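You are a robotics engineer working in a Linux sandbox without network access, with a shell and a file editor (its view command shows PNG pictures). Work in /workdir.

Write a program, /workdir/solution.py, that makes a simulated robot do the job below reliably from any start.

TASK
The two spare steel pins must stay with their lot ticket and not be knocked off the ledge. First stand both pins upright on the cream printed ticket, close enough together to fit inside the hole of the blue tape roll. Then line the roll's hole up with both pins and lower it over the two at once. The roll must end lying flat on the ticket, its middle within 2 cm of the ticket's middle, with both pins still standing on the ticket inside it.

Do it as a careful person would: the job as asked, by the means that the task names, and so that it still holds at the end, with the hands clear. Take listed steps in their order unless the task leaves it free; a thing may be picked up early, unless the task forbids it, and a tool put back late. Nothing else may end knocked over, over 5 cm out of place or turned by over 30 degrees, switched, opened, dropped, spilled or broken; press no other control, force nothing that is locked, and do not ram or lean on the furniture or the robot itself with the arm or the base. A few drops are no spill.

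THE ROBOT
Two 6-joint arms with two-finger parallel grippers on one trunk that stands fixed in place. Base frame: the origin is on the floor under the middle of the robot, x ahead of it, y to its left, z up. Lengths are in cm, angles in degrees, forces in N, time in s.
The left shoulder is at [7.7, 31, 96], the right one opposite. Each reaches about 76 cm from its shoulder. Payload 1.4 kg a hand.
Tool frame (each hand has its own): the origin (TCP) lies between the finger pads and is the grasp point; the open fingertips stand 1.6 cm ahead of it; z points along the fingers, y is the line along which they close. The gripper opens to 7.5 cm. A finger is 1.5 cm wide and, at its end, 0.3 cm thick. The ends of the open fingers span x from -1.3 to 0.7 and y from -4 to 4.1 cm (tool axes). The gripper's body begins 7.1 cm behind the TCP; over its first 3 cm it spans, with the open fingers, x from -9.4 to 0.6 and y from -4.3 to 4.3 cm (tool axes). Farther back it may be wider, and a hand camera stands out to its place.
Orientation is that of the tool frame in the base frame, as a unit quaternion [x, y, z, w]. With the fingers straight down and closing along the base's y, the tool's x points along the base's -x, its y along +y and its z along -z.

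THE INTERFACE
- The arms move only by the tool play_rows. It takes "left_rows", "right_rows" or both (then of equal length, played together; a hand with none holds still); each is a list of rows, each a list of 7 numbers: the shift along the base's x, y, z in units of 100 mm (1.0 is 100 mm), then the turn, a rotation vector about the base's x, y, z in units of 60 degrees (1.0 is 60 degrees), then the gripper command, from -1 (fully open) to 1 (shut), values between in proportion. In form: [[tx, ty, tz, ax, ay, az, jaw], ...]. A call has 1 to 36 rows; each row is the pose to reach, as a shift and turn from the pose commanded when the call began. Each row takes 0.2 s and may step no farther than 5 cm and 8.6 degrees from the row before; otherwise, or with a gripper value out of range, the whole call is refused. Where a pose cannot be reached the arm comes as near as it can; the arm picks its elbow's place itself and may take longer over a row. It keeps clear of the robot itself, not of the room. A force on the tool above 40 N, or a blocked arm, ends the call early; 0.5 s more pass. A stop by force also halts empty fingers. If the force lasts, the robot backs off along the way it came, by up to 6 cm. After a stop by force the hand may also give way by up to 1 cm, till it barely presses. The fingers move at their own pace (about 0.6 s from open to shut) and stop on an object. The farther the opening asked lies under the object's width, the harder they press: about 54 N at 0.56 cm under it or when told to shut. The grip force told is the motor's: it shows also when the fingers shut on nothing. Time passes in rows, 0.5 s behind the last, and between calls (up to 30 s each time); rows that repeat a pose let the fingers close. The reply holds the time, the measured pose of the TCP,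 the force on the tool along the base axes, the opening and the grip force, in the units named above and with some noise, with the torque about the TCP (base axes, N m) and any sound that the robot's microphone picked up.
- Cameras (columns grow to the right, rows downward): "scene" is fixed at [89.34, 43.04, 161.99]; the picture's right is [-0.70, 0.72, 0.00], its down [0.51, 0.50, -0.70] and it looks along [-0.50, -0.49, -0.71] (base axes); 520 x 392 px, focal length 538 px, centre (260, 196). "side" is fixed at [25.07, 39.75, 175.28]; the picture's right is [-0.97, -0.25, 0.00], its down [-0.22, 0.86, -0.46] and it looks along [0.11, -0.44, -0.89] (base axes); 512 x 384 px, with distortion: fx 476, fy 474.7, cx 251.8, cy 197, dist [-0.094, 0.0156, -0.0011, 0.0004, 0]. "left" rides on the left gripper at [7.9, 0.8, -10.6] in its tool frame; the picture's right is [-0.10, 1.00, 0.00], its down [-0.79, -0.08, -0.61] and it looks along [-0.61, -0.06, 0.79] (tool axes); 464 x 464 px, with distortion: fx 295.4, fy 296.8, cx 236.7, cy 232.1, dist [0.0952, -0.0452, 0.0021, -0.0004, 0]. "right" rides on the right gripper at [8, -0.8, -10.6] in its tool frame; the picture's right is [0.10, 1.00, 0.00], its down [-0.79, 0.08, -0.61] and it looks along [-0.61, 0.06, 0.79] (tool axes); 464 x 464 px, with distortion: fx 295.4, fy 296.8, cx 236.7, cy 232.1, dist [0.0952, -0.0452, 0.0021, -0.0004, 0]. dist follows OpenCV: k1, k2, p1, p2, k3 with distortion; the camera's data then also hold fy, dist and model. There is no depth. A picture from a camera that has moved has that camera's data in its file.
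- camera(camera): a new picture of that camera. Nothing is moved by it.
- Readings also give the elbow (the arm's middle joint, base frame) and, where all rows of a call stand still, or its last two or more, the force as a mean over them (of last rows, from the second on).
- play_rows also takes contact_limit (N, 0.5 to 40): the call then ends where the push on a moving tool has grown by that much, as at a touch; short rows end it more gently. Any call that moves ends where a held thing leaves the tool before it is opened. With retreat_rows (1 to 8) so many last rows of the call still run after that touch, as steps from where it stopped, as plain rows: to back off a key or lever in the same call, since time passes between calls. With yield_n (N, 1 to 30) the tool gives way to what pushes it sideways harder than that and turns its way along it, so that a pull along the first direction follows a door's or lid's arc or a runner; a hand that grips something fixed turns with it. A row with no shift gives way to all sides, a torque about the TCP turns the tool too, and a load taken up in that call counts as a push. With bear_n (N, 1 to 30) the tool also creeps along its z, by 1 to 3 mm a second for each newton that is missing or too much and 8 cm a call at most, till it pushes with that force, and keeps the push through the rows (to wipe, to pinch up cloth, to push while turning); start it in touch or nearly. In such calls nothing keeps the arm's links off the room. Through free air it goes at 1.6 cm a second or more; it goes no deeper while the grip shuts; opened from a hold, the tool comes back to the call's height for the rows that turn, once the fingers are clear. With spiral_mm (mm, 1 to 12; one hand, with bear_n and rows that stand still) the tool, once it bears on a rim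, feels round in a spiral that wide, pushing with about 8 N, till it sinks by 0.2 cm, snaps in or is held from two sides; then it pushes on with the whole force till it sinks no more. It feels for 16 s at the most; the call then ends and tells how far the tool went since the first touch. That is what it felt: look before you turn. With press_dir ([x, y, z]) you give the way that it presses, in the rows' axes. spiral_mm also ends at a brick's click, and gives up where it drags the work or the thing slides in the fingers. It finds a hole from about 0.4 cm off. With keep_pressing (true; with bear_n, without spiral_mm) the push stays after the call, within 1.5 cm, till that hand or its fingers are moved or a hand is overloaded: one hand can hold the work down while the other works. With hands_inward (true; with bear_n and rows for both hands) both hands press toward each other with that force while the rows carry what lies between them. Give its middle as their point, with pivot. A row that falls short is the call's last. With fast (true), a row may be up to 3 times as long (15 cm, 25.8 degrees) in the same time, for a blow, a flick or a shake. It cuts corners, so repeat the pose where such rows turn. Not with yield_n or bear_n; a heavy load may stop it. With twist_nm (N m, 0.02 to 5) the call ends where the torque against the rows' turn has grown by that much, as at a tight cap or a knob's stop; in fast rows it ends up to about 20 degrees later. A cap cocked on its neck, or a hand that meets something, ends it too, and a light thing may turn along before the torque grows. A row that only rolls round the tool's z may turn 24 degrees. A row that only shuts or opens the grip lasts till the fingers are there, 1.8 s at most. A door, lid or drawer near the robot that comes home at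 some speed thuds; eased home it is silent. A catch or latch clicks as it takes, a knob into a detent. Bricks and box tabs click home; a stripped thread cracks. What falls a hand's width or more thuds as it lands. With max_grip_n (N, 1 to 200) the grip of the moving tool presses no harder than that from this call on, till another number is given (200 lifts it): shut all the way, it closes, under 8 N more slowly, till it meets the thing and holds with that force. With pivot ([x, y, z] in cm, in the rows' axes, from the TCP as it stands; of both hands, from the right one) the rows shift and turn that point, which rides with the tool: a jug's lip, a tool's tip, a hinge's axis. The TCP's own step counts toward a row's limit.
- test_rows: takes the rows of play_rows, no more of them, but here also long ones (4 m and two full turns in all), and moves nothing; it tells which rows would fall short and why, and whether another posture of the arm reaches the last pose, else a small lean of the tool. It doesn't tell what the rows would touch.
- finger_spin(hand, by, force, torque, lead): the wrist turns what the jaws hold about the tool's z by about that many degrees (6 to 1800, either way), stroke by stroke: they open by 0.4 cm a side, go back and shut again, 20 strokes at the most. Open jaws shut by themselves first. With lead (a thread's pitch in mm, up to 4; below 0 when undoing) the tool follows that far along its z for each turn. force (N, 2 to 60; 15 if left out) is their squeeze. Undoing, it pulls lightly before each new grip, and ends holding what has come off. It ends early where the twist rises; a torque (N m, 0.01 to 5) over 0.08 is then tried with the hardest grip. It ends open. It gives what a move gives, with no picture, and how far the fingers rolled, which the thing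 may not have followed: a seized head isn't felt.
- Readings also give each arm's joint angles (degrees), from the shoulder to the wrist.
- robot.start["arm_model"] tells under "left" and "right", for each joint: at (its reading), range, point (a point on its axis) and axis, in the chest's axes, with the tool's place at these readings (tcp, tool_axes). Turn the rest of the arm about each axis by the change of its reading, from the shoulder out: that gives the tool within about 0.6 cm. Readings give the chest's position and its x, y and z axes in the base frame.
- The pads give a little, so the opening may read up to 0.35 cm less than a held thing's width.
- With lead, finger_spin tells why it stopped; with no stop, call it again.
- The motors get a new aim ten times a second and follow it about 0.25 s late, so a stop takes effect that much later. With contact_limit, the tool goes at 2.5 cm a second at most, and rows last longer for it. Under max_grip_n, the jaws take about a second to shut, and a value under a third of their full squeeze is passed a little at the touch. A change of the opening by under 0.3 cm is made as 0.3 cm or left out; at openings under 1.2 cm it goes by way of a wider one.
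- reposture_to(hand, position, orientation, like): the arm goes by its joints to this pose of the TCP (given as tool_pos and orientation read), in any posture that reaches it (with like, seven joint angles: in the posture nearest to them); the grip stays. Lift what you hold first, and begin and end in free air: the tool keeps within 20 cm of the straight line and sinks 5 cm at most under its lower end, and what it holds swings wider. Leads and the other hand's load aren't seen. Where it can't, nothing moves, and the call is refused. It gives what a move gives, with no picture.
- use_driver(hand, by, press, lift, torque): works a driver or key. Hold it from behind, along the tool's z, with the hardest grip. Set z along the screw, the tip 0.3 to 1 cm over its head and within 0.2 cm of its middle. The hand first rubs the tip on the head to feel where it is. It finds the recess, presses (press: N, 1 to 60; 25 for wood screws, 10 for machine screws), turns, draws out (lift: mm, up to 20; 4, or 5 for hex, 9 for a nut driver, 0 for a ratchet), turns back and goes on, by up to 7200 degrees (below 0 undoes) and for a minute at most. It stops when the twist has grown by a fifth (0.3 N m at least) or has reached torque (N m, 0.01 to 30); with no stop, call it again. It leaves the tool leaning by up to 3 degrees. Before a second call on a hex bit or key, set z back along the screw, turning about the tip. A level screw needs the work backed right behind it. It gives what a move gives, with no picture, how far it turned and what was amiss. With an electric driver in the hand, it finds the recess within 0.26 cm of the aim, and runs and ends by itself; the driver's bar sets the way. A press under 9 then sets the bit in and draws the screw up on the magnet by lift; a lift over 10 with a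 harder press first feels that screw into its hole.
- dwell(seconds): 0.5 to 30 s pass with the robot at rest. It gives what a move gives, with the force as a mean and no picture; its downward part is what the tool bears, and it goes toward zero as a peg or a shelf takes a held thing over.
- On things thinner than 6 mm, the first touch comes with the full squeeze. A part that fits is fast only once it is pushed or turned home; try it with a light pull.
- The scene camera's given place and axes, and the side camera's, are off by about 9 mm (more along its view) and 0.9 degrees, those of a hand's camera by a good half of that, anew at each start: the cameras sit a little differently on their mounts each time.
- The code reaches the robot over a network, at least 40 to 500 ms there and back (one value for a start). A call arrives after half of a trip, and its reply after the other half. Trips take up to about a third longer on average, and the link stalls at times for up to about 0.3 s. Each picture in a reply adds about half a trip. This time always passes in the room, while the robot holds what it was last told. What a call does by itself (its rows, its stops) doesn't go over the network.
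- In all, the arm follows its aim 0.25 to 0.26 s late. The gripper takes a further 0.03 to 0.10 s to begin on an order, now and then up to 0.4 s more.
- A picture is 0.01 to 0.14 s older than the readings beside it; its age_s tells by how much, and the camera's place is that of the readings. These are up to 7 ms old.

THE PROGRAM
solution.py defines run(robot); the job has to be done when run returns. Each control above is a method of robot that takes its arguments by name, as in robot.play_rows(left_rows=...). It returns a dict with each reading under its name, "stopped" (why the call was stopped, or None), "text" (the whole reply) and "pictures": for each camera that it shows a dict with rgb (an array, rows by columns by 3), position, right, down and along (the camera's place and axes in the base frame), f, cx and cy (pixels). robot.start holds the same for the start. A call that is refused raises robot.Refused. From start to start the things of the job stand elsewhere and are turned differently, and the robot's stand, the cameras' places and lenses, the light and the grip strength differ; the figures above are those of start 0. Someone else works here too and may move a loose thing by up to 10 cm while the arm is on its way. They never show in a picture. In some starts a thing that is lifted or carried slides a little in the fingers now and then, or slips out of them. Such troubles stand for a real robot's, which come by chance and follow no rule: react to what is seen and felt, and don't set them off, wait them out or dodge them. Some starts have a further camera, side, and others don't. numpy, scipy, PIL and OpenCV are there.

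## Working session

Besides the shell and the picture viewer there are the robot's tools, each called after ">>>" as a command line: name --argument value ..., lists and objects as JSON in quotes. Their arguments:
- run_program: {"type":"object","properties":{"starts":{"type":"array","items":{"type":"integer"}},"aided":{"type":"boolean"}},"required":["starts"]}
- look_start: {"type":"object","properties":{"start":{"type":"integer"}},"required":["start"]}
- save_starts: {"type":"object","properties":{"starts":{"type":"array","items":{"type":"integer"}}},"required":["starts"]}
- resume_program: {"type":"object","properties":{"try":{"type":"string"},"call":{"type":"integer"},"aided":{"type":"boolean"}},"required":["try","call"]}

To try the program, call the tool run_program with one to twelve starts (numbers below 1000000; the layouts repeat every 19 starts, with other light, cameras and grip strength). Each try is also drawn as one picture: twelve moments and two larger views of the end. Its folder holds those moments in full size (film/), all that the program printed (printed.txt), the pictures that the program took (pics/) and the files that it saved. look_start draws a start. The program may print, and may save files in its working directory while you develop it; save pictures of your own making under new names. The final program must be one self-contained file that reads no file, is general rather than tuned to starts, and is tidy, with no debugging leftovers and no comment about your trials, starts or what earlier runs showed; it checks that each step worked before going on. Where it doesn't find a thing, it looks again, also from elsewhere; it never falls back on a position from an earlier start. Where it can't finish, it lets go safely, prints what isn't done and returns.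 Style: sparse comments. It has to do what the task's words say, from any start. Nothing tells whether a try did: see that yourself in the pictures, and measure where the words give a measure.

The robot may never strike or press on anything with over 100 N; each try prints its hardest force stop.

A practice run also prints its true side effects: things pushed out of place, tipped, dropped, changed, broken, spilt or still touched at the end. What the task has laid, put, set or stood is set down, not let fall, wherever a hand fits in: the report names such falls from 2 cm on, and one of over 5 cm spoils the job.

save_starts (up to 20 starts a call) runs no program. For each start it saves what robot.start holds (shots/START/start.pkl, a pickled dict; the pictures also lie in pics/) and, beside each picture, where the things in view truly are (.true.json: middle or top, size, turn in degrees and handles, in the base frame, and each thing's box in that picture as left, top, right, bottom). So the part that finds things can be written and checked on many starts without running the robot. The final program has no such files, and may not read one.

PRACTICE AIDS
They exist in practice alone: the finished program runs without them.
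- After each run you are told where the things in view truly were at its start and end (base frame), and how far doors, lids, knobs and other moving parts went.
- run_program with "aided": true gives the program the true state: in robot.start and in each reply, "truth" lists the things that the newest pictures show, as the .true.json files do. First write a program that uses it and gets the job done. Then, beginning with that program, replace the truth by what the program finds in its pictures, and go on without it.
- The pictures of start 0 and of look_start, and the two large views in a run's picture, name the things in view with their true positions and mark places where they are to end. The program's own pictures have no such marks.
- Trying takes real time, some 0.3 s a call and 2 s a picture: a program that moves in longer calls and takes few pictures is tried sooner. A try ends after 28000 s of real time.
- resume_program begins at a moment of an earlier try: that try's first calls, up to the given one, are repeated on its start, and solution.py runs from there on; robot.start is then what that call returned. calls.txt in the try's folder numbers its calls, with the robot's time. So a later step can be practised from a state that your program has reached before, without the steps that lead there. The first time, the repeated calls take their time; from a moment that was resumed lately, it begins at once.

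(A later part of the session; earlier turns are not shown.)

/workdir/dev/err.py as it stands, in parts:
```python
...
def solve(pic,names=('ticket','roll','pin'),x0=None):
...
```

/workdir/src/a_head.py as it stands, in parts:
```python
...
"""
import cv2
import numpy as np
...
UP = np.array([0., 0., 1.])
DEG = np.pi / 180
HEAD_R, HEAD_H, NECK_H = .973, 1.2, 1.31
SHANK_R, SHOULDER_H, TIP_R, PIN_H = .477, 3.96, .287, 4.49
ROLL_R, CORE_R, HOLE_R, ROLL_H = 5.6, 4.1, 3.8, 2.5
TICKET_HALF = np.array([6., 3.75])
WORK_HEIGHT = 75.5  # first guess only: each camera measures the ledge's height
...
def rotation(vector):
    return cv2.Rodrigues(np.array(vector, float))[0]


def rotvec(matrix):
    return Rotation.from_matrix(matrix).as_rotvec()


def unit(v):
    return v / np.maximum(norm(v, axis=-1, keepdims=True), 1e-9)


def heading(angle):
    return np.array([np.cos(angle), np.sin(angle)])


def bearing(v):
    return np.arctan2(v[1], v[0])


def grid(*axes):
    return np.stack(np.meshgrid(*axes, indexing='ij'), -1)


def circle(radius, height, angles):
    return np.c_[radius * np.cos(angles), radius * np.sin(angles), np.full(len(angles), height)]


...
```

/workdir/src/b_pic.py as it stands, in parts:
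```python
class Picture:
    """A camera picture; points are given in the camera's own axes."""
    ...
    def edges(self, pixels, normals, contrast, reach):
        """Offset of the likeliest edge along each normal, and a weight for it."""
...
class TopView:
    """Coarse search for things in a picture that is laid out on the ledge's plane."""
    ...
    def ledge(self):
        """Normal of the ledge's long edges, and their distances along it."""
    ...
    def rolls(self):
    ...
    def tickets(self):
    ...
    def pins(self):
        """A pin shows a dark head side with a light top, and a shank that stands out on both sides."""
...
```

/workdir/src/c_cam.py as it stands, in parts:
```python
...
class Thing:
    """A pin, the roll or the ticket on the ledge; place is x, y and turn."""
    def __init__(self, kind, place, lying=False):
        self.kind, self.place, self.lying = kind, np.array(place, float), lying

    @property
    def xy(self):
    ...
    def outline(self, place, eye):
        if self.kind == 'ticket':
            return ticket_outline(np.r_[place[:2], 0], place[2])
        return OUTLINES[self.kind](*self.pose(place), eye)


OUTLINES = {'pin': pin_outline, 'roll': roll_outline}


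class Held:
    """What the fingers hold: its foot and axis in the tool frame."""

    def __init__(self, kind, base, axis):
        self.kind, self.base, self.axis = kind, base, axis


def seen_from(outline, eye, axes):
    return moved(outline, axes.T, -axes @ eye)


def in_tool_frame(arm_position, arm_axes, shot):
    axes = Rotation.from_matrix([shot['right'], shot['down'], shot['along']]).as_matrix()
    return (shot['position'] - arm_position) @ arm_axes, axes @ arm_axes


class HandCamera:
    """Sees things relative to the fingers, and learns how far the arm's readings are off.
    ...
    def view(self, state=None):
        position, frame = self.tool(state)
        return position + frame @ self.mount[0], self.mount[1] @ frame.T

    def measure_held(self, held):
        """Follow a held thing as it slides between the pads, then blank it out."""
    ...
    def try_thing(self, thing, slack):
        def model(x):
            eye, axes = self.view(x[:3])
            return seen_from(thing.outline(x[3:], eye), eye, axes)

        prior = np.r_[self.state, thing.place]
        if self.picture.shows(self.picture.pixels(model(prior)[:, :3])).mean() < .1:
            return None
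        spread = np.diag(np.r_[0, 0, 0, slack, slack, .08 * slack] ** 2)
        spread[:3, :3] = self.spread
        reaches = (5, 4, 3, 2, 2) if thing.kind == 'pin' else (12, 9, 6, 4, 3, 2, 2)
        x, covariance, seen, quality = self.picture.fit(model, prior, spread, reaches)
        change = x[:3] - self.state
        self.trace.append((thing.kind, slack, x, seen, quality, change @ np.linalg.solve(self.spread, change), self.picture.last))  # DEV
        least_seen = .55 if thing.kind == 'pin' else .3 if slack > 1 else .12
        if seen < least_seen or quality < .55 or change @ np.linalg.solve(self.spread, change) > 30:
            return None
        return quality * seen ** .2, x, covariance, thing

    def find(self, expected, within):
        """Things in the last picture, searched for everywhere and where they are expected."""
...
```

View /workdir/view/a.png

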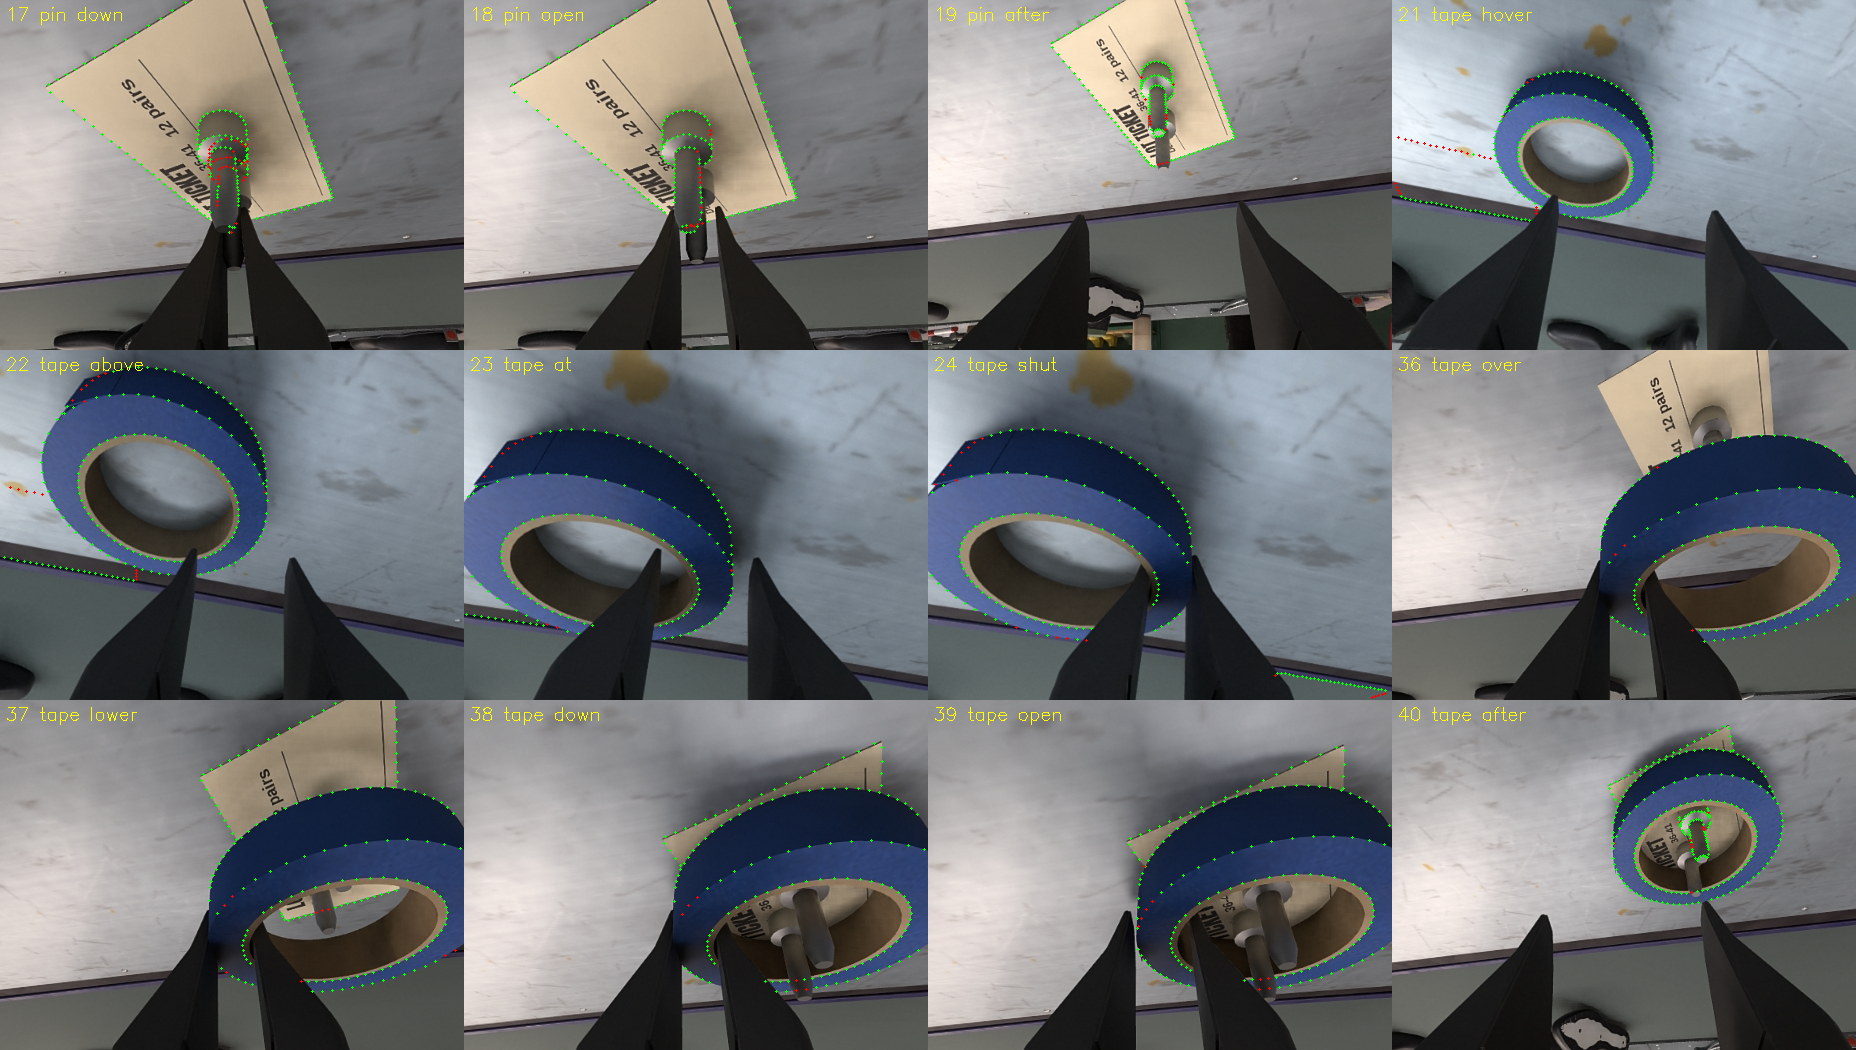

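```bash
cd /workdir && python - <<'E'
def sub(f,a,b):
    s=open(f).read(); assert a in s,(f,a); open(f,'w').write(s.replace(a,b))
sub('src/c_cam.py',"""        least_seen = .55 if thing.kind == 'pin' else .3 if slack > 1 else .12
        if seen < least_seen or quality < .55 or change @ np.linalg.solve(self.spread, change) > 30:
            return None
        return quality * seen ** .2, x, covariance, thing
""","""        least_seen, least_quality = (.5, .72) if slack > 1 else (.35 if thing.kind == 'pin' else .15, .68)
        if seen < least_seen or quality < least_quality or change @ np.linalg.solve(self.spread, change) > 30:
            return None
        return quality * seen ** .2, x, covariance, thing
""")
sub('src/c_cam.py',"""        self.kind, self.place, self.lying = kind, np.array(place, float), lying
""","""        self.kind, self.place, self.lying = kind, np.array(place, float), lying
        self.in_view = False
""")
sub('src/c_cam.py',"""        return OUTLINES[self.kind](*self.pose(place), eye)
""","""        return OUTLINES[self.kind](*self.pose(place), eye)

    def gap(self, points):
        \"\"\"Distance of points from the thing.\"\"\"
        spots = points[..., :2] - self.xy
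        radius = norm(spots, axis=-1)
        if self.kind == 'roll':
            prisms = [(np.maximum(radius - ROLL_R, HOLE_R - radius), ROLL_H)]
        elif self.lying:
            along = np.clip(spots @ heading(self.place[2]), -.6, 2.6)[..., None] * heading(self.place[2])
            prisms = [(norm(spots - along, axis=-1) - HEAD_R, 2 * HEAD_R)]
        else:
            prisms = [(radius - SHANK_R, PIN_H), (radius - HEAD_R, NECK_H)]
        return np.min([np.hypot(np.maximum(beside, 0), np.maximum(points[..., 2] - height, 0))
                       for beside, height in prisms], 0)
""")
E
cat > src/d_arm.py <<'E'


class Setback(Exception):
    """A step didn't work out; the job goes on from what is then seen."""


def tool_frame(yaw, tilt):
    """Fingers down, leaning outward by tilt; they close across the heading yaw."""
    return rotation(yaw * UP) @ rotation([0, -tilt, 0]) @ np.diag([-1., 1, -1])


class Arm:
    """Moves the tool to true poses over the ledge."""

    FRICTION_LAG = np.array([.19, .70, .5, .4, .25, .32]) * DEG
    LEVER = 20  # cm that count as much as one radian

    def __init__(self, robot, side):
        self.robot, self.side = robot, side
        model = robot.start['arm_model'][side]
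        chest, origin = np.transpose(robot.start['chest axes']), np.array(robot.start['chest position'])
        self.joints = norm(model['axis'], axis=1) > .5
        self.zero = np.radians(model['at'])[self.joints]
        self.limits = np.radians(model['range'])[self.joints] + [2 * DEG, -2 * DEG]
        self.pivots = np.array(model['point'])[self.joints] @ chest.T + origin
        self.axes = unit(np.array(model['axis'])[self.joints] @ chest.T)
        self.zero_pose = (chest @ model['tcp'] + origin,
                          Rotation.from_matrix(chest @ np.transpose(model['tool_axes'])).as_matrix())
        self.foot = self.pivots[0, :2]
        self.read(robot.start)
        self.command = self.position, self.frame
        self.friction = np.zeros(6)
        self.jaw = -1.
        self.held = None
        self.parked = False
        self.camera = HandCamera(self.position, self.frame, robot.start['pictures'][side])
        self.camera.take(robot.start['pictures'][side], self.width)

    def read(self, reply):
        self.position = np.array(reply[self.side + '_tool_pos'])
        self.frame = Rotation.from_quat(reply[self.side + '_orientation']).as_matrix()
        self.angles = np.radians(reply[self.side + '_joint angles'])[self.joints]
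        self.width = reply[self.side + '_width']

    def pose(self):
        height, *lean = self.camera.state
        return self.position - height * UP, rotation([*lean, 0]) @ self.frame

    def as_read(self, position, frame):
        height, *lean = self.camera.state
        return position + height * UP, rotation([*lean, 0]).T @ frame

    def forward(self, angles):
        turn, shift, pivots, axes = np.eye(3), np.zeros(3), [], []
        for pivot, axis, angle in zip(self.pivots, self.axes, angles - self.zero):
            pivots.append(turn @ pivot + shift)
            axes.append(turn @ axis)
            turn = turn @ rotation(axis * angle)
            shift = pivots[-1] - turn @ pivot
        position = turn @ self.zero_pose[0] + shift
        jacobian = np.c_[np.cross(axes, position - pivots), self.LEVER * np.array(axes)].T
        return position, turn @ self.zero_pose[1], jacobian

    def inverse(self, position, frame, angles):
        for _ in range(30):
            here, turned, jacobian = self.forward(angles)
            miss = np.r_[position - here, self.LEVER * rotvec(frame @ turned.T)]
            if norm(miss) < .003:
                break
            step = jacobian.T @ np.linalg.solve(jacobian @ jacobian.T + .3 * np.eye(6), miss)
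            angles = np.clip(angles + step * min(1, .4 / abs(step).max()), *self.limits.T)
        return angles, norm(miss), jacobian

    def reaches(self, position, frame, spare):
        out = position[:2] - self.foot
        if norm(out) + spare > 70 or (position + frame @ self.camera.mount[0])[0] < 18:
            return False
        farther = position + np.r_[spare * unit(out), 0]
        return self.inverse(*self.as_read(farther, frame), self.angles)[1] < .05

    def play(self, rows, **options):
        reply = self.robot.play_rows(**{self.side + '_rows': rows}, **options)
        self.read(reply)
        if reply['stopped']:
            self.command = self.position, self.frame
            raise Setback(reply['stopped'])

    def move(self, position, frame, speed, breakaway=.25 * DEG):
        """A straight move whose command leads each joint by what its friction holds back."""
        position, frame = self.as_read(position, frame)
        shift, turn = position - self.position, rotvec(frame @ self.frame.T)
        count = int(np.clip(np.ceil(max(7.5 * norm(shift) / speed, norm(turn) / (4 * DEG))), 2, 35))
        angles, _, jacobian = self.inverse(self.position, self.frame, self.angles)
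        sag = np.r_[self.command[0] - self.position, self.LEVER * rotvec(self.command[1] @ self.frame.T)]
        sag -= jacobian @ (self.FRICTION_LAG * self.friction)
        rows = []
        for share in np.arange(1, count + 1) / count:
            share = share * share * (3 - 2 * share)
            place, turned = self.position + share * shift, rotation(share * turn) @ self.frame
            before = angles
            angles, _, jacobian = self.inverse(place, turned, before)
            step = angles - before
            self.friction += (np.sign(step) - self.friction) * (1 - np.exp(-abs(step) / breakaway))
            lead = sag * np.exp(-share * norm(shift) / 15) + jacobian @ (self.FRICTION_LAG * self.friction)
            place, turned = place + lead[:3], rotation(lead[3:] / self.LEVER) @ turned
            rows.append([*((place - self.command[0]) / 10).tolist(),
                         *(rotvec(turned @ self.command[1].T) / (60 * DEG)).tolist(), self.jaw])
        self.command, self.parked = (place, turned), False
        self.play(rows + rows[-1:])
        if norm(self.position - position) > 2.5:
            raise Setback('the arm fell short of its aim')

    def settle(self, position, frame, within=.12, tries=4):
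        for _ in range(tries):
            if norm(self.pose()[0] - position) > within:
                self.move(position, frame, 4, breakaway=1.5 * DEG)

    def rise(self, height):
        position, frame = self.pose()
        if position[2] < height - .5:
            self.move(np.r_[position[:2], height], frame, 5)

    def grip(self, opening):
        jaw = float(np.clip(1 - opening / 3.75, -1, 1))
        if jaw != self.jaw:
            self.jaw = jaw
            self.play([[0, 0, 0, 0, 0, 0, jaw]] * 2, max_grip_n=32)

    def park(self):
        if not self.parked:
            self.rise(10)
            self.move(np.array([30, np.copysign(38, self.foot[1]), 21]), tool_frame(0, .2), 25)
            self.parked = True

    def look(self, expected, within):
        shot = self.robot.camera(camera=self.side)['pictures'][self.side]
        self.camera.take(shot, self.width)
        self.position, self.frame = self.camera.position, self.camera.frame
        if self.held:
            self.camera.measure_held(self.held)
        return self.camera.find(expected, within)
E
cat > src/e_job.py <<'E'


SPACING = 3.0  # between the two pins' axes
LOW, HIGH = 1.5, 5.7  # a carried thing's height over the ledge, and when it passes over the pins
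ABOVE = 7.1  # the tool's height at which the fingertips clear a standing pin
GRASP_HEIGHT = {'pin': 3.6, 'roll': 2.25}
GRIPPED = {'pin': (.6, 1.2), 'roll': (1.4, 2.3)}
OPENINGS = {'pin': (4.4, 3.0, 2.0), 'roll': (4.6, 3.6, 3.0)}
FOOTPRINT = {'pin': 1.5, 'roll': ROLL_R, 'ticket': 7}

Stance = namedtuple('Stance', 'cost yaw opening')
Plan = namedtuple('Plan', 'cost arm tilt side take put')


def grasp_pose(kind, xy, yaw, tilt, side):
    """A pin is pinched by its shank, the roll by its wall on the given side."""
    ahead = 1.6 * np.sin(tilt) - .5 * np.cos(tilt) + .4
    spot = xy - ahead * heading(yaw) + side * 4.65 * heading(yaw + np.pi / 2)
    return np.r_[spot, GRASP_HEIGHT[kind]], tool_frame(yaw, tilt)


def hand_points(opening):
    """Points on the fingers and on the camera's housing, in the tool frame."""
    sections = ((1.6, -.65, .27), (.8, -1.4, .4), (0, -2.1, .55), (-1, -3, .75), (-2, -3.9, 1.1), (-3, -5.2, 1.5))
    fingers = [(x, side * (opening / 2 + y), z) for z, far, thick in sections
               for x in np.linspace(far, .5, 4) for y in (0, thick) for side in (1, -1)]
    ball = unit(grid(*[[-1, 0, 1.]] * 3).reshape(-1, 3))
    return np.r_[fingers, [8.5, 0, -11.4] + ball * [3, 3.8, 3]]


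def clearance(points, obstacles):
    return np.min([np.full(points.shape[:-1], 9.)] + [thing.gap(points) for thing in obstacles], (0, -1))


class Job:
    def __init__(self, robot):
        self.robot = robot
        self.arms = [Arm(robot, 'left'), Arm(robot, 'right')]
        self.things = []
        self.ledge = None
        self.pin_line = None
        self.dropped = False

    # What is known

    def all(self, kind):
        return [thing for thing in self.things if thing.kind == kind]

    def one(self, kind):
        if not self.all(kind):
            raise Setback(f'lost sight of the {kind}')
        return self.all(kind)[0]

    def lacking(self):
        held = [arm.held.kind for arm in self.arms if arm.held]
        return [kind for kind, count in (('ticket', 1), ('roll', 1), ('pin', 2))
                if len(self.all(kind)) + held.count(kind) < count]

    def obstacles(self, but=None):
        return [thing for thing in self.things if thing.kind != 'ticket' and thing is not but]

    def inset(self, spots):
        """How far spots lie within the ledge's long edges."""
        normal, near, far = self.ledge
        return np.minimum(spots @ normal - near, far - spots @ normal)

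    def look(self, arm, within=34):
        for thing in self.things:
            thing.in_view = False
        found = arm.look(self.things, within)
        for kind in ('ticket', 'roll', 'pin'):
            new = [thing for thing in found if thing.kind == kind]
            pairs = sorted(((norm(a.xy - b.xy), a, b) for a in new for b in self.all(kind)), key=lambda p: p[0])
            for distance, thing, known in pairs:
                if thing not in new or known.in_view or (kind == 'pin' and distance > 5 and kind in self.lacking()):
                    continue
                if kind == 'ticket' and distance < 5:
                    for rider in self.obstacles():
                        if norm(rider.xy - known.xy) < 4:
                            rider.xy[:] += thing.xy - known.xy
                known.place, known.lying, known.in_view = thing.place, thing.lying, True
                new.remove(thing)
            for thing in new:
                if kind in self.lacking():
                    thing.in_view = True
                    self.things.append(thing)
        self.note(arm)  # DEV

    def nearest_arm(self, xy):
        return min(self.arms, key=lambda arm: norm(xy - arm.foot))

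    def look_at(self, xy, arm=None, height=11, swing=0):
        arm = arm or self.nearest_arm(xy)
        for other in self.arms:
            if other is not arm:
                other.park()
        yaw = bearing(xy - arm.foot) + swing
        for tilt in np.arange(8, 50, 7):
            pose = np.r_[xy - .25 * tilt * heading(yaw), height], tool_frame(yaw, tilt * DEG)
            if arm.reaches(*pose, 2):
                arm.rise(ABOVE)
                arm.grip(7.5)
                arm.move(*pose, 20)
                self.look(arm, 23 + height)
                return

    def hints(self):
        """Where the scene camera sees things; it is only good to a few cm."""
        shot = self.robot.camera(camera='scene')['pictures']['scene']
        eye, axes = in_tool_frame(WORK_HEIGHT * UP, np.eye(3), shot)
        top = TopView(Picture(shot), eye, axes, 300)
        normal, near, far = top.ledge()
        hints = [(kind, place[:2])
                 for kind, options, least in (('ticket', top.tickets(), .45), ('roll', top.rolls(), .4),
                                              ('pin', top.pins(), .45))
                 for score, place in options
                 if score > least and near < place[:2] @ normal < far and abs(place[1]) < 52]
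        return (normal, near, far), hints

    def search(self):
        """Look with the hands where the scene camera suggests, then all along the ledge."""
        for arm in self.arms:
            arm.park()
        (normal, near, far), hints = self.hints()
        self.ledge = self.ledge or (normal, near, far)
        for kind, xy in hints:
            if kind in self.lacking() and not any(norm(thing.xy - xy) < 3 for thing in self.all(kind)):
                self.look_at(xy)
        for kind, xy in hints:
            if kind == 'ticket' and self.all(kind) and norm(self.one(kind).xy - xy) < 9:
                shift = (self.one(kind).xy - xy) @ normal
                self.ledge = normal, near + shift, far + shift
        normal, near, far = self.ledge
        for depth, swing, places in ((9, 0, (10, -10, 28, -28)), (20, .4, (0, 19, -19, 38, -38)),
                                     (5, -.4, (1, -19, 19, -38, 38))):
            for y in places:
                if self.lacking():
                    self.look_at(np.array([(near + depth - y * normal[1]) / normal[0], y]), None, 16, swing)
        if self.lacking():
            raise Setback('not found: ' + ', '.join(self.lacking()))

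    # Planning

    def stance(self, arm, kind, xy, tilt, side, obstacles, spare):
        options = []
        for swing in np.arange(-60, 61, 15) * DEG:
            yaw = bearing(xy - arm.foot) + swing
            position, frame = grasp_pose(kind, xy, yaw, tilt, side)
            for rank, opening in enumerate(OPENINGS[kind]):
                gap = clearance(hand_points(opening) @ frame.T + position, obstacles)
                if gap > .25:
                    options.append(Stance((swing / .6) ** 2 + 5 * max(1.3 - gap, 0) ** 2 + .3 * rank, yaw, opening))
        failed = set()
        for option in sorted(options):
            position, frame = grasp_pose(kind, xy, option.yaw, tilt, side)
            if option.yaw not in failed and all(arm.reaches(position + h * UP, frame, spare) for h in (0, HIGH)):
                return option
            failed.add(option.yaw)
        return None

    def plan(self, thing, goal, obstacles, tilts=(22, 28, 33), spare=2.5):
        """The easiest way for one arm to take a thing and put it at the goal, or None."""
        plans = []
        for arm in self.arms:
            farthest = max(norm(thing.xy - arm.foot), norm(goal - arm.foot))
            for side in (1, -1) if thing.kind == 'roll' else (0,):
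                for tilt in tilts:
                    if farthest + spare > 54 + .4 * tilt:
                        continue
                    take = self.stance(arm, thing.kind, thing.xy, tilt * DEG, side, obstacles, spare)
                    put = take and self.stance(arm, thing.kind, goal, tilt * DEG, side, obstacles, spare)
                    if put:
                        behind = side * unit(thing.xy - goal) @ heading(put.yaw + np.pi / 2)
                        cost = take.cost + put.cost + ((tilt - 22) / 10) ** 2 + farthest / 10 + behind
                        plans.append(Plan(cost - .5 * (not arm.parked), arm, tilt * DEG, side, take, put))
        return min(plans, key=lambda plan: plan.cost, default=None)

    def free_spot(self, thing, goal):
        """Room on the ledge from where the arm that reaches the goal best can fetch a thing."""
        spots = grid(np.arange(30, 70, 1.5), np.arange(-36, 37, 1.5)).reshape(-1, 2)
        room = self.inset(spots) - FOOTPRINT[thing.kind] + 1
        for other in self.things:
            if other is not thing:
                room = np.minimum(room, norm(spots - other.xy, axis=1) - FOOTPRINT[thing.kind] - FOOTPRINT[other.kind])
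        stretch = np.max([norm(spots - self.nearest_arm(xy).foot, axis=1) for xy in (thing.xy, goal)], 0)
        cost = np.maximum(stretch, 48) + .15 * norm(spots - thing.xy, axis=1) + 3 * np.maximum(5 - room, 0) ** 2
        return spots[np.argmin(cost)]

    def choose(self, thing, goal):
        """A plan to the goal, else to a spot on the way, where the other arm takes over."""
        obstacles = self.obstacles(thing)
        plan = self.plan(thing, goal, obstacles)
        if plan:
            return plan, None
        spot = self.free_spot(thing, goal)
        stretched = (22, 28, 33, 39, 45), 1
        if self.nearest_arm(goal) is self.nearest_arm(thing.xy) or norm(spot - thing.xy) < 6:
            plan = self.plan(thing, goal, obstacles, *stretched)
            if plan:
                return plan, None
        plan = self.plan(thing, spot, obstacles) or self.plan(thing, spot, obstacles, *stretched)
        if not plan:
            raise Setback(f'no way to reach the {thing.kind}')
        return plan, spot

    def slots(self):
        """The pins' two places, in line with the fingers that will bring the roll; the far one first."""
        middle = self.one('ticket').xy
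        if self.pin_line is None:
            plan = self.plan(self.one('roll'), middle, [])
            self.pin_line = heading(plan.put.yaw if plan else bearing(middle - self.nearest_arm(middle).foot))
        return [middle + side * SPACING / 2 * self.pin_line for side in (1, -1)]

    def placed_pins(self):
        return [pin for slot in self.slots() for pin in self.all('pin') if not pin.lying and norm(pin.xy - slot) < .9]

    def free_slot(self):
        placed = self.placed_pins()
        if not placed:
            return self.slots()[0]
        return placed[0].xy + SPACING * unit(self.one('ticket').xy - placed[0].xy)

    def between_pins(self):
        placed = self.placed_pins()
        if len(placed) < 2:
            raise Setback('the pins no longer stand in their places')
        return (placed[0].xy + placed[1].xy) / 2

    # Handling

    def pick(self, thing, plan):
        arm, planned = plan.arm, thing.xy.copy()

        def aim():
            return grasp_pose(thing.kind, thing.xy, plan.take.yaw, plan.tilt, plan.side)

        arm.grip(plan.take.opening)
        for height, within in ((ABOVE, .7), (GRASP_HEIGHT[thing.kind], .35)):
            for _ in range(3):
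                position, frame = aim()
                arm.move(np.r_[position[:2], height], frame, 10 if height == ABOVE else 4)
                self.look(arm)
                if not thing.in_view or norm(thing.xy - planned) > 3:
                    raise Setback(f'the {thing.kind} is not where it was')
                if norm(np.r_[aim()[0][:2], height] - arm.pose()[0]) < within:
                    break
        arm.settle(*aim())
        position, frame = arm.pose()
        base, axis = thing.pose()
        arm.grip(0)
        least, most = GRIPPED[thing.kind]
        if not least < arm.width < most:
            arm.grip(plan.take.opening)
            raise Setback(f'the fingers did not get the {thing.kind} right')
        base = (base - position) @ frame
        base[1] = -4.6 * plan.side
        arm.held = Held(thing.kind, base, axis @ frame)
        self.things.remove(thing)
        arm.move(position + LOW * UP, frame, 3)
        self.look(arm)

    @staticmethod
    def holding_pose(plan, xy, height, yaw):
        """The tool's pose that has the held thing upright with its foot at a place."""
        held, frame = plan.arm.held, tool_frame(yaw, plan.tilt)
        righting = np.cross(frame @ held.axis, UP)
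        frame = rotation(unit(righting) * min(np.arcsin(norm(righting)), 15 * DEG)) @ frame
        radius = ROLL_R if held.kind == 'roll' else HEAD_R
        return np.r_[xy, height + radius * norm((frame @ held.axis)[:2])] - frame @ held.base, frame

    @staticmethod
    def whereabouts(arm):
        """The held thing's foot, and the hand's heading."""
        position, frame = arm.pose()
        return position + frame @ arm.held.base, bearing(frame[:, 1]) - np.pi / 2

    def route(self, plan, goal):
        """The next corner on a way round the other things, and the way's narrowest gap."""
        arm = plan.arm
        foot, yaw = self.whereabouts(arm)
        position, frame = self.holding_pose(plan, np.zeros(2), LOW, 0)
        radius = ROLL_R if arm.held.kind == 'roll' else HEAD_R
        body = np.r_[hand_points(arm.width)[::3] @ frame.T + position, circle(radius, LOW, np.arange(24) * 15 * DEG)]
        corners = (foot[:2] + goal) / 2 + grid(*[np.arange(-18, 19, 3)] * 2).reshape(-1, 2)
        stretch = max(norm(foot[:2] - arm.foot), norm(goal - arm.foot), 52)
        usable = (self.inset(corners) > 4) & (norm(corners - arm.foot, axis=1) < stretch)
        corners = np.r_[[goal], corners[usable]]
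        first, second = norm(corners - foot[:2], axis=1), norm(corners - goal, axis=1)
        share = np.linspace(0, 1, 31)
        gone = share * (first + second)[:, None]
        way = (foot[:2] + np.minimum(gone, first[:, None])[..., None] * unit(corners - foot[:2])[:, None]
               + np.maximum(gone - first[:, None], 0)[..., None] * unit(goal - corners)[:, None])
        turned = np.stack([body @ rotation((yaw + s * (plan.put.yaw - yaw)) * UP).T for s in share])
        gaps = clearance(turned + np.pad(way, ((0, 0), (0, 0), (0, 1)))[:, :, None], self.obstacles())
        cost = (first + second) * (1 + (np.maximum(3.5 - gaps, 0) ** 3).mean(1))
        best = np.argmin(cost + .5 * (second > 0) + 100 * ((first < 2.5) & (second > 0)))
        return corners[best], first[best] + second[best], gaps[best].min()

    def carry(self, plan, goal):
        """Bring the held thing over goal() just clear of the ledge, looking after each short leg."""
        arm, planned = plan.arm, goal()
        for _ in range(14):
            foot, yaw = self.whereabouts(arm)
            if norm(goal() - planned) > 5 and not arm.reaches(*self.holding_pose(plan, goal(), LOW, plan.put.yaw), 0):
                break
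            if norm(goal() - foot[:2]) < .6 and abs(plan.put.yaw - yaw) < 5 * DEG:
                return
            corner, length, gap = self.route(plan, goal())
            if gap < .2:
                break
            leg = min(norm(corner - foot[:2]), length if length < 5 else min(9, length - 3))
            spot = foot[:2] + leg * unit(corner - foot[:2])
            arm.move(*self.holding_pose(plan, spot, LOW, yaw + (plan.put.yaw - yaw) * min(leg / max(length - 3, leg, .1), 1)), 7)
            self.look(arm)
        raise Setback(f'no free way for the {arm.held.kind}')

    def hover(self, plan, goal, height, within):
        """Hold the thing over goal(), correcting from fresh pictures."""
        arm = plan.arm
        for attempt in range(4):
            pose = self.holding_pose(plan, goal(), height, plan.put.yaw)
            if attempt and norm(pose[0] - arm.pose()[0]) < within:
                return
            if norm(pose[0] - arm.pose()[0]) > .5:
                arm.move(*pose, 4)
            arm.settle(*pose, within / 2, 2)
            self.look(arm)

    def set_down(self, plan, xy):
        arm = plan.arm
        pose = self.holding_pose(plan, xy, -.08, self.whereabouts(arm)[1])
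        arm.move(*pose, 2)
        if arm.pose()[0][2] > pose[0][2] + .2:
            arm.settle(*pose, tries=1)
        thing = Thing(arm.held.kind, [*self.whereabouts(arm)[0][:2], 0])
        arm.held = None
        self.things.append(thing)
        arm.grip(plan.put.opening)
        arm.rise(ABOVE + .3)
        return thing

    def beside_pins(self, plan):
        """From the pins to where the roll waits, with the pins in the camera's view."""
        middle, here = self.between_pins(), self.whereabouts(plan.arm)[0][:2]
        options = []
        for swing in np.arange(-90, 91, 15) * DEG:
            offset = 10.5 * heading(plan.put.yaw - plan.side * np.pi / 2 + swing)
            cost = 10 * swing ** 2 + .5 * norm(middle + offset - here) + max(6 - self.inset(middle + offset), 0) ** 2
            if plan.arm.reaches(*self.holding_pose(plan, middle + offset, HIGH, plan.put.yaw), 1):
                options.append((cost, tuple(offset)))
        if not options:
            raise Setback('no room beside the pins')
        return np.array(min(options)[1])

    def transfer(self, thing, goal):
        """Take a thing to goal(), or as far on the way as one arm can."""
        for _ in range(2):
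            plan, spot = self.choose(thing, goal())
            if thing.in_view and not plan.arm.parked and norm(plan.arm.pose()[0][:2] - thing.xy) < 12:
                break
            self.look_at(thing.xy, plan.arm)
            if not thing.in_view:
                self.look_at(thing.xy, plan.arm, 15, .5)
            if not thing.in_view:
                self.things.remove(thing)
                raise Setback(f'the {thing.kind} is not where it was')
        else:
            return
        self.say(thing, plan, spot)  # DEV
        self.pick(thing, plan)
        if spot is not None:
            self.carry(plan, lambda: spot)
            self.set_down(plan, spot)
            self.look_at(spot, plan.arm)
            return
        if thing.kind == 'roll':
            offset = self.beside_pins(plan)
            self.carry(plan, lambda: goal() + offset)
            self.hover(plan, lambda: goal() + offset, HIGH, .4)
            if not all(pin.in_view for pin in self.all('pin')):
                raise Setback('the pins are not in view')
            self.hover(plan, goal, HIGH, .35)
            self.hover(plan, goal, 3, .3)
        else:
            self.carry(plan, goal)
            if not self.one('ticket').in_view:
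                self.things.remove(self.one('ticket'))
                raise Setback('the ticket is not where it was')
        self.hover(plan, goal, .8, .25)
        self.set_down(plan, goal())
        self.check_ticket(plan.arm)

    def check_ticket(self, arm):
        """See the ticket and all that should be on it; what isn't seen from any side is gone."""
        ticket = self.one('ticket')
        unseen = [thing for thing in self.things if norm(thing.xy - ticket.xy) < 6]
        for swing in (.5, -.5, 0):
            if unseen:
                self.look_at(ticket.xy, arm, 11, swing * np.sign(arm.foot[1]))
                unseen = [thing for thing in unseen if not thing.in_view]
        self.things = [thing for thing in self.things if thing not in unseen]

    def let_go(self):
        """Put down what is still held, and take the hands up."""
        for arm in self.arms:
            if arm.held and arm.width > GRIPPED[arm.held.kind][0] / 2:
                foot, yaw = self.whereabouts(arm)
                tilt = np.arcsin(np.clip(arm.pose()[1][:2, 2] @ heading(yaw), -1, 1))
                stance = Stance(0, yaw, OPENINGS[arm.held.kind][-1])
                self.set_down(Plan(0, arm, tilt, 0, stance, stance), foot[:2])
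            elif arm.held:
                kind, spot = arm.held.kind, self.whereabouts(arm)[0][:2]
                arm.held = None
                self.things.append(Thing(kind, [*spot, 0]))
            arm.rise(ABOVE + 1)

    def undone(self):
        """What the task still lacks."""
        if self.lacking():
            return ['not found: ' + ', '.join(self.lacking())]
        ticket, roll = self.one('ticket'), self.one('roll')
        standing = [pin for pin in self.all('pin') if not pin.lying and
                    (abs(rotation(-ticket.place[2] * UP)[:2, :2] @ (pin.xy - ticket.xy)) < TICKET_HALF - .5).all()]
        checks = {'both pins standing on the ticket': len(standing) == 2,
                  'both pins inside the roll': all(norm(pin.xy - roll.xy) < HOLE_R - .6 for pin in self.all('pin')),
                  'the roll lying on the middle of the ticket': norm(roll.xy - ticket.xy) < 1.5}
        return [name for name, holds in checks.items() if not holds]

    def step(self):
        if self.lacking():
            self.search()
            return
        placed, roll, ticket = self.placed_pins(), self.one('roll'), self.one('ticket')
        if len(placed) < 2:
            loose = [pin for pin in self.all('pin') if pin not in placed]
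            self.transfer(min(loose, key=lambda pin: norm(pin.xy - ticket.xy)), self.free_slot)
        else:
            self.transfer(roll, self.between_pins)

    def work(self):
        for _ in range(24):
            if not self.undone():
                break
            try:
                self.step()
            except Setback as setback:
                print('Setback:', setback)
                self.let_go()
        for arm in self.arms:
            arm.park()
        print('Not done: ' + '; '.join(self.undone()) if self.undone() else 'Done.')


def run(robot):
    Job(robot).work()
E
sed -i 's/^import cv2$/from collections import namedtuple\n\nimport cv2/' src/a_head.py
cat > dev/devwrap.py <<'E'


import pickle as _pickle, time as _time
_LOG=[];_TXT=[]
def _f(v): return np.array2string(np.asarray(v,float),precision=2,suppress_small=True,floatmode='fixed',separator=' ',max_line_width=200)
def _note(self,arm):
    import inspect
    tag='/'.join(f.function for f in inspect.stack(0)[2:4][::-1])
    cam=arm.camera;p,F=arm.pose();n=sum(1 for e in _LOG if e[0]=='camera')-1
    s='#%d %s %-16s tcp%s st%s'%(n,arm.side[0],tag,_f(p),_f(np.r_[cam.state[0],cam.state[1:]/DEG]))
    if arm.held: s+=' held%s lean%.1f q%.2f'%(_f(p+F@arm.held.base),np.arccos(min(1,(F@arm.held.axis)[2]))/DEG,cam.held_quality)
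    L=[cam.held_last] if arm.held else []
    for t in self.things:
        if t.in_view:
            c=[r for r in cam.trace if r[0]==t.kind and norm(r[2][3:5]-t.xy)<.7]
            b=max(c,key=lambda r:r[4]) if c else None
            s+=' %s%s%s'%('L' if t.lying else t.kind[0],_f(t.xy),'q%.2f/%.2f'%(b[4],b[3]) if b else '')
            if b: L.append(b[-1])
    _LOG[-1][2]['tag']=tag;_LOG[-1][2]['fits']=L;_TXT.append(s)
def _say(self,thing,plan,spot):
    s='%s %s by %s tilt %.0f side %d take %.0f/%.1f put %.0f/%.1f spot %s'%(thing.kind,_f(thing.xy),plan.arm.side,plan.tilt/DEG,plan.side,plan.take.yaw/DEG,plan.take.opening,plan.put.yaw/DEG,plan.put.opening,spot)
    print(s)
Job.note=_note;Job.say=_say
_mh=HandCamera.measure_held
def _mh2(self,held):
    self.held_quality=q=_mh(self,held);self.held_last=self.picture.last;return q
HandCamera.measure_held=_mh2
_print=print
def print(*a):
    s=' '.join(str(x) for x in a);_TXT.append('>> '+s);_print(s[:150])
class _Logged:
    def __init__(self, robot):
        self._r = robot; self.start = robot.start; self.Refused = robot.Refused
        _LOG.append(('start', {}, robot.start))
    def __getattr__(self, name):
        f = getattr(self._r, name)
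        def call(*a, **k):
            out = f(*a, **k)
            _LOG.append((name, k, out))
            if name=='play_rows':
                side='left' if 'left_rows' in k else 'right'
                _TXT.append('     call %d %s n%d %s f%s w%.2f %s'%(len(_LOG)-1,side[0],len(k[side+'_rows']),_f(out[side+'_tool_pos']),_f(out[side+'_force']),out[side+'_width'],out['stopped'] or ''))
            return out
        return call
_run = run
def run(robot):
    t=_time.process_time()
    try:
        _run(_Logged(robot))
    finally:
        _print('cpu %.0f'%(_time.process_time()-t))
        with open('log.pkl', 'wb') as f: _pickle.dump(_LOG, f)
        with open('trace.txt','w') as f: f.write('\n'.join(_TXT)+'\n')
E
cat > dev/build.sh <<'E'
#!/bin/bash
cd /workdir
if [ "$1" = final ]; then cat src/*.py | grep -v '# DEV$' > solution.py
else cat src/*.py dev/devwrap.py $1 > solution.py; fi
python -c "import ast;ast.parse(open('solution.py').read())" && wc -l solution.py
E
chmod +x dev/build.sh && dev/build.sh
```

```text
1179 solution.py
```

>>> run_program --starts '[0,1]'

```text
start 0: the program crashed; ended at 21 s after 9 calls; force stops 0; side effects: none; picture: runs/008_start0/film.png
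truly, at the start (base frame, cm): spare jack pin middle [43.1, 14.2, 77.7], turned 0.0 degrees; lot ticket middle [48.2, 2.7, 75.5], turned 26.0 degrees; spare jack pin middle [45.5, -11.9, 77.7], turned 63.0 degrees; masking tape middle [60.9, -18.9, 76.7], turned 70.0 degrees
truly, at the end (base frame, cm): spare jack pin middle [43.1, 14.2, 77.7], turned 0.0 degrees; lot ticket middle [48.2, 2.7, 75.5], turned 26.0 degrees; spare jack pin middle [45.5, -11.9, 77.7], turned 63.0 degrees; masking tape middle [60.9, -18.9, 76.7], turned 70.0 degrees
cpu 3
Traceback (most recent call last):
  File "solution.py", line 1175, in run
    _run(_Logged(robot))
    ~~~~^^^^^^^^^^^^^^^^
  File "solution.py", line 1126, in run
    Job(robot).work()
    ~~~~~~~~~~~~~~~^^
  File "solution.py", line 1116, in work
    self.step()
    ~~~~~~~~~^^
  File "solution.py", line 1102, in step
    self.search()
    ~~~~~~~~~~~^^
  File "solution.py", line 799, in search
    self.look_at(xy)
    ~~~~~~~~~~~~^^^^
  File "solution.py", line 767, in look_at
    other.park()
    ~~~~~~~~~~^^
  File "solution.py", line 662, in park
    self.move(np.array([30, np.copysign(38, self.foot[1]), 21]), tool_frame(0, .2), 25)
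    ~~~~~~~~~^^^^^^^^^^^^^^^^^^^^^^^^^^^^^^^^^^^^^^^^^^^^^^^^^^^^^^^^^^^^^^^^^^^^^^^^^^
  File "solution.py", line 639, in move
    self.play(rows + rows[-1:])
    ~~~~~~~~~^^^^^^^^^^^^^^^^^^
  File "solution.py", line 612, in play
    reply = self.robot.play_rows(**{self.side + '_rows': rows}, **options)
  File "solution.py", line 1164, in call
    out = f(*a, **k)
Refused: row 6 steps farther than a row can; nothing moved

start 1: the program ran to its end; ended at 245 s after 141 calls; force stops 0; side effects: none; picture: runs/008_start1/film.png
truly, at the start (base frame, cm): spare jack pin middle [41.1, 31.1, 77.7], turned 89.0 degrees; lot ticket middle [52.9, 25.7, 75.5], turned -165.0 degrees; spare jack pin middle [49.1, -3.9, 77.7], turned -19.0 degrees; masking tape middle [57.3, -19.9, 76.7], turned -48.0 degrees
truly, at the end (base frame, cm): spare jack pin middle [54.6, 25.5, 77.8], turned 82.0 degrees; lot ticket middle [52.9, 25.7, 75.5], turned -165.0 degrees; spare jack pin middle [51.5, 26.0, 77.8], turned 13.0 degrees; masking tape middle [53.0, 25.8, 76.8], turned 16.0 degrees
pin [41.05 30.99] by left tilt 22 side 0 take 2/4.4 put -5/4.4 spot None
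pin [49.27 -3.83] by left tilt 28 side 0 take -38/4.4 put -5/4.4 spot None
roll [ 57.45 -19.51] by right tilt 22 side 1 take 12/4.6 put 38/4.6 spot [45.  0.]
roll [45.20 -0.70] by left tilt 22 side 1 take -38/4.6 put -5/3.6 spot None
Done.
cpu 40
```

```bash
cd /workdir && wc -l src/*.py && grep -v '^     call' runs/008_start1/trace.txt | cut -c1-230; sed -i 's/tool_frame(0, .2), 25)/tool_frame(0, .2), 20)/' src/d_arm.py; dev/build.sh
```

```text
  149 src/a_head.py
  196 src/b_pic.py
  185 src/c_cam.py
  141 src/d_arm.py
  455 src/e_job.py
 1126 total
#1 l search/look_at   tcp[49.10 26.35 10.88] st[75.58 -0.89 -2.36] t[52.96 25.65]q1.00/1.00
#2 r search/look_at   tcp[ 53.01 -20.40  11.14] st[75.43 -0.30  1.80] r[ 57.39 -19.47]q0.99/0.99
#3 r search/look_at   tcp[45.46 -4.60 10.62] st[75.62 -1.93  1.16] t[51.95 25.95]q1.00/0.35 r[ 57.83 -19.06]q0.98/0.37 p[49.06 -3.22]q0.87/1.00
#4 l search/look_at   tcp[37.35 32.18 10.79] st[75.60 -0.72 -2.32] t[52.71 25.66]q1.00/0.72 p[41.05 30.99]q0.92/1.00
>> pin [41.05 30.99] by left tilt 22 side 0 take 2/4.4 put -5/4.4 spot None
#5 l transfer/pick    tcp[40.26 31.01  7.39] st[75.44 -0.40 -1.96] t[52.57 25.79]q0.96/0.85 p[41.05 31.03]q0.91/1.00
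#6 l transfer/pick    tcp[40.37 30.95  3.66] st[75.21 -0.36 -1.86] t[52.70 25.94]q0.97/0.72 p[41.16 31.15]q0.97/1.00
#7 l transfer/pick    tcp[40.71 31.19  5.18] st[75.25 -0.29 -1.78] held[41.11 31.23  1.46] lean0.4 q0.95 t[52.74 25.94]q0.99/0.64
#8 l transfer/carry   tcp[48.87 27.81  4.95] st[75.29 -0.63 -2.05] held[49.28 27.78  1.24] lean0.5 q0.92 t[53.00 25.63]q1.00/0.86
#9 l transfer/carry   tcp[51.30 26.75  5.30] st[75.28 -0.76 -2.02] held[51.68 26.73  1.59] lean0.4 q0.91 t[53.04 25.64]q1.00/0.89
#10 l transfer/carry   tcp[54.28 25.60  5.28] st[75.31 -0.86 -1.99] held[54.66 25.59  1.60] lean0.2 q0.87 t[53.10 25.59]q1.00/0.78
#11 l transfer/hover   tcp[54.31 25.35  4.42] st[75.32 -0.87 -2.02] held[54.71 25.32  0.76] lean1.0 q0.86 t[53.09 25.58]q1.00/0.82
#12 l check_ticket/look_at tcp[51.38 24.76 10.82] st[75.60 -0.82 -2.20] t[53.03 25.78]q1.00/1.00 p[54.72 25.62]q0.93/1.00
#13 l transfer/look_at tcp[44.67  0.04 11.37] st[75.27 -1.54 -1.49] r[ 57.50 -19.90]q0.95/0.71 p[49.27 -3.83]q0.89/1.00
>> pin [49.27 -3.83] by left tilt 28 side 0 take -38/4.4 put -5/4.4 spot None
#14 l transfer/pick    tcp[48.70 -3.18  6.98] st[75.30 -1.40 -1.36] r[ 57.50 -19.81]q0.90/0.70 p[49.26 -3.81]q0.92/1.00
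#15 l transfer/pick    tcp[48.77 -3.42  3.62] st[75.26 -1.36 -1.33] r[ 57.47 -19.77]q0.89/0.50 p[49.24 -3.80]q0.96/1.00
#16 l transfer/pick    tcp[48.58 -3.21  4.67] st[75.29 -1.21 -1.38] held[49.12 -3.60  1.34] lean0.6 q0.91 r[ 57.70 -20.04]q0.94/0.50
#17 l transfer/carry   tcp[48.77  5.84  4.70] st[75.19 -1.20 -1.28] held[49.33  5.57  1.34] lean0.9 q0.91 r[ 57.86 -19.63]q0.86/1.00
#18 l transfer/carry   tcp[49.24 14.77  4.80] st[75.09 -1.21 -1.17] held[49.85 14.61  1.47] lean0.2 q0.93 t[53.17 25.86]q0.99/0.50 r[ 57.80 -19.54]q1.00/0.21 p[54.87 25.75]q0.96/0.44
#19 l transfer/carry   tcp[47.10 23.43  4.61] st[75.20 -0.86 -1.78] held[47.82 23.38  1.22] lean0.5 q0.89 t[53.03 25.87]q0.95/0.80 p[54.68 25.72]q0.91/1.00
#20 l transfer/carry   tcp[50.88 25.92  4.86] st[75.22 -0.80 -2.02] held[51.60 25.86  1.49] lean0.1 q0.80 t[53.10 25.86]q1.00/0.88
#21 l transfer/hover   tcp[51.11 26.11  4.22] st[75.22 -0.77 -2.02] held[51.82 26.05  0.86] lean0.2 q0.86 t[53.11 25.84]q1.00/0.88
#22 l check_ticket/look_at tcp[51.18 24.93 10.62] st[75.58 -0.77 -2.12] t[52.97 25.83]q1.00/1.00 p[54.66 25.68]q0.93/1.00 p[51.54 26.16]q0.82/1.00
#23 r transfer/look_at tcp[ 54.09 -20.41  11.17] st[75.53 -0.24  1.90] r[ 57.45 -19.51]q0.97/1.00
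>> roll [ 57.45 -19.51] by right tilt 22 side 1 take 12/4.6 put 38/4.6 spot [45.  0.]
#24 r transfer/pick    tcp[ 55.85 -15.07   6.75] st[75.71 -0.15  2.05] r[ 57.54 -19.36]q0.96/0.97
#25 r transfer/pick    tcp[ 56.06 -14.81   2.14] st[75.76 -0.18  1.89] r[ 57.55 -19.35]q0.92/0.83
#26 r transfer/pick    tcp[ 56.01 -14.88   3.90] st[75.76 -0.18  1.89] held[ 57.49 -19.30   1.78] lean0.2 q0.95
#27 r transfer/carry   tcp[50.12 -7.89  3.57] st[75.76 -0.18  1.89] held[ 52.58 -11.88   0.13] lean0.3 q0.95
#28 r transfer/carry   tcp[44.10 -1.24  4.32] st[75.88 -2.12  0.89] held[47.52 -4.64  0.85] lean2.3 q0.94 t[51.94 26.00]q0.80/0.78 p[53.75 26.08]q0.80/0.73 p[50.58 26.37]q0.80/0.76
#29 r transfer/carry   tcp[42.88  0.50  4.97] st[75.92 -2.35  0.87] held[46.42 -2.63  1.36] lean0.4 q0.94 t[51.90 26.20]q0.89/0.63 p[50.58 26.48]q0.77/1.00
#30 r transfer/carry   tcp[41.55  3.12  5.38] st[75.97 -2.33  0.75] held[45.08  0.01  1.74] lean0.4 q0.94 t[51.87 26.31]q0.86/0.52
#31 r transfer/look_at tcp[43.21 -1.29 11.31] st[75.66 -1.84  1.25] t[52.58 26.04]q0.87/0.21 r[45.07 -0.40]q0.97/1.00
#32 l transfer/look_at tcp[43.38  0.93 11.13] st[75.45 -1.03 -1.73] r[45.20 -0.70]q0.99/1.00
>> roll [45.20 -0.70] by left tilt 22 side 1 take -38/4.6 put -5/3.6 spot None
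#33 l transfer/pick    tcp[47.54  3.36  6.97] st[75.27 -0.98 -1.78] r[45.42 -0.71]q0.99/0.96
#34 l transfer/pick    tcp[47.94  3.40  2.51] st[75.20 -1.10 -1.89] r[45.37 -0.74]q0.98/0.79
#35 l transfer/pick    tcp[47.52  3.59  3.22] st[75.20 -1.10 -1.89] held[45.25 -0.54  1.45] lean0.8 q0.98
#36 l transfer/carry   tcp[49.01 12.47  2.82] st[75.37 -1.40 -1.72] held[48.33  7.83  1.02] lean0.5 q1.00 t[52.96 25.82]q1.00/0.35
#37 l transfer/carry   tcp[50.28 17.69  2.92] st[75.31 -1.17 -1.58] held[50.61 13.02  1.11] lean1.1 q1.00 t[53.07 25.86]q0.91/0.70 p[54.73 25.71]q0.89/1.00 p[51.63 26.20]q0.90/0.94
#38 l transfer/carry   tcp[52.16 19.99  3.69] st[75.31 -1.01 -1.85] held[52.58 15.34  1.89] lean1.1 q0.97 t[53.09 25.80]q0.94/1.00 p[54.73 25.65]q0.88/1.00 p[51.63 26.13]q0.86/1.00
#39 l transfer/hover   tcp[51.94 20.14  7.39] st[75.41 -0.90 -1.81] held[52.30 15.47  5.59] lean0.4 q1.00 t[53.05 25.79]q0.96/0.89 p[54.73 25.65]q0.88/1.00 p[51.61 26.13]q0.86/0.90
#40 l transfer/hover   tcp[52.97 30.60  7.83] st[75.36 -0.51 -2.18] held[53.35 25.90  6.00] lean2.2 q0.99 t[53.12 25.81]q0.98/0.57 p[51.67 26.13]q0.95/0.50
#41 l transfer/hover   tcp[52.88 30.51  4.96] st[75.30 -0.55 -2.22] held[53.19 25.87  2.99] lean0.2 q0.98 t[53.10 25.59]q0.85/0.45
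#42 l transfer/hover   tcp[52.85 30.32  2.55] st[75.30 -0.62 -2.26] held[53.17 25.68  0.57] lean0.3 q0.97 t[53.09 25.63]q0.97/0.27
#43 l check_ticket/look_at tcp[51.29 24.83 10.94] st[75.38 -0.82 -2.24] t[53.05 25.61]q1.00/0.29 p[54.80 25.46]q0.83/0.63 p[51.66 25.97]q0.87/0.98 r[53.21 25.77]q0.99/1.00
>> Done.
1179 solution.py
```

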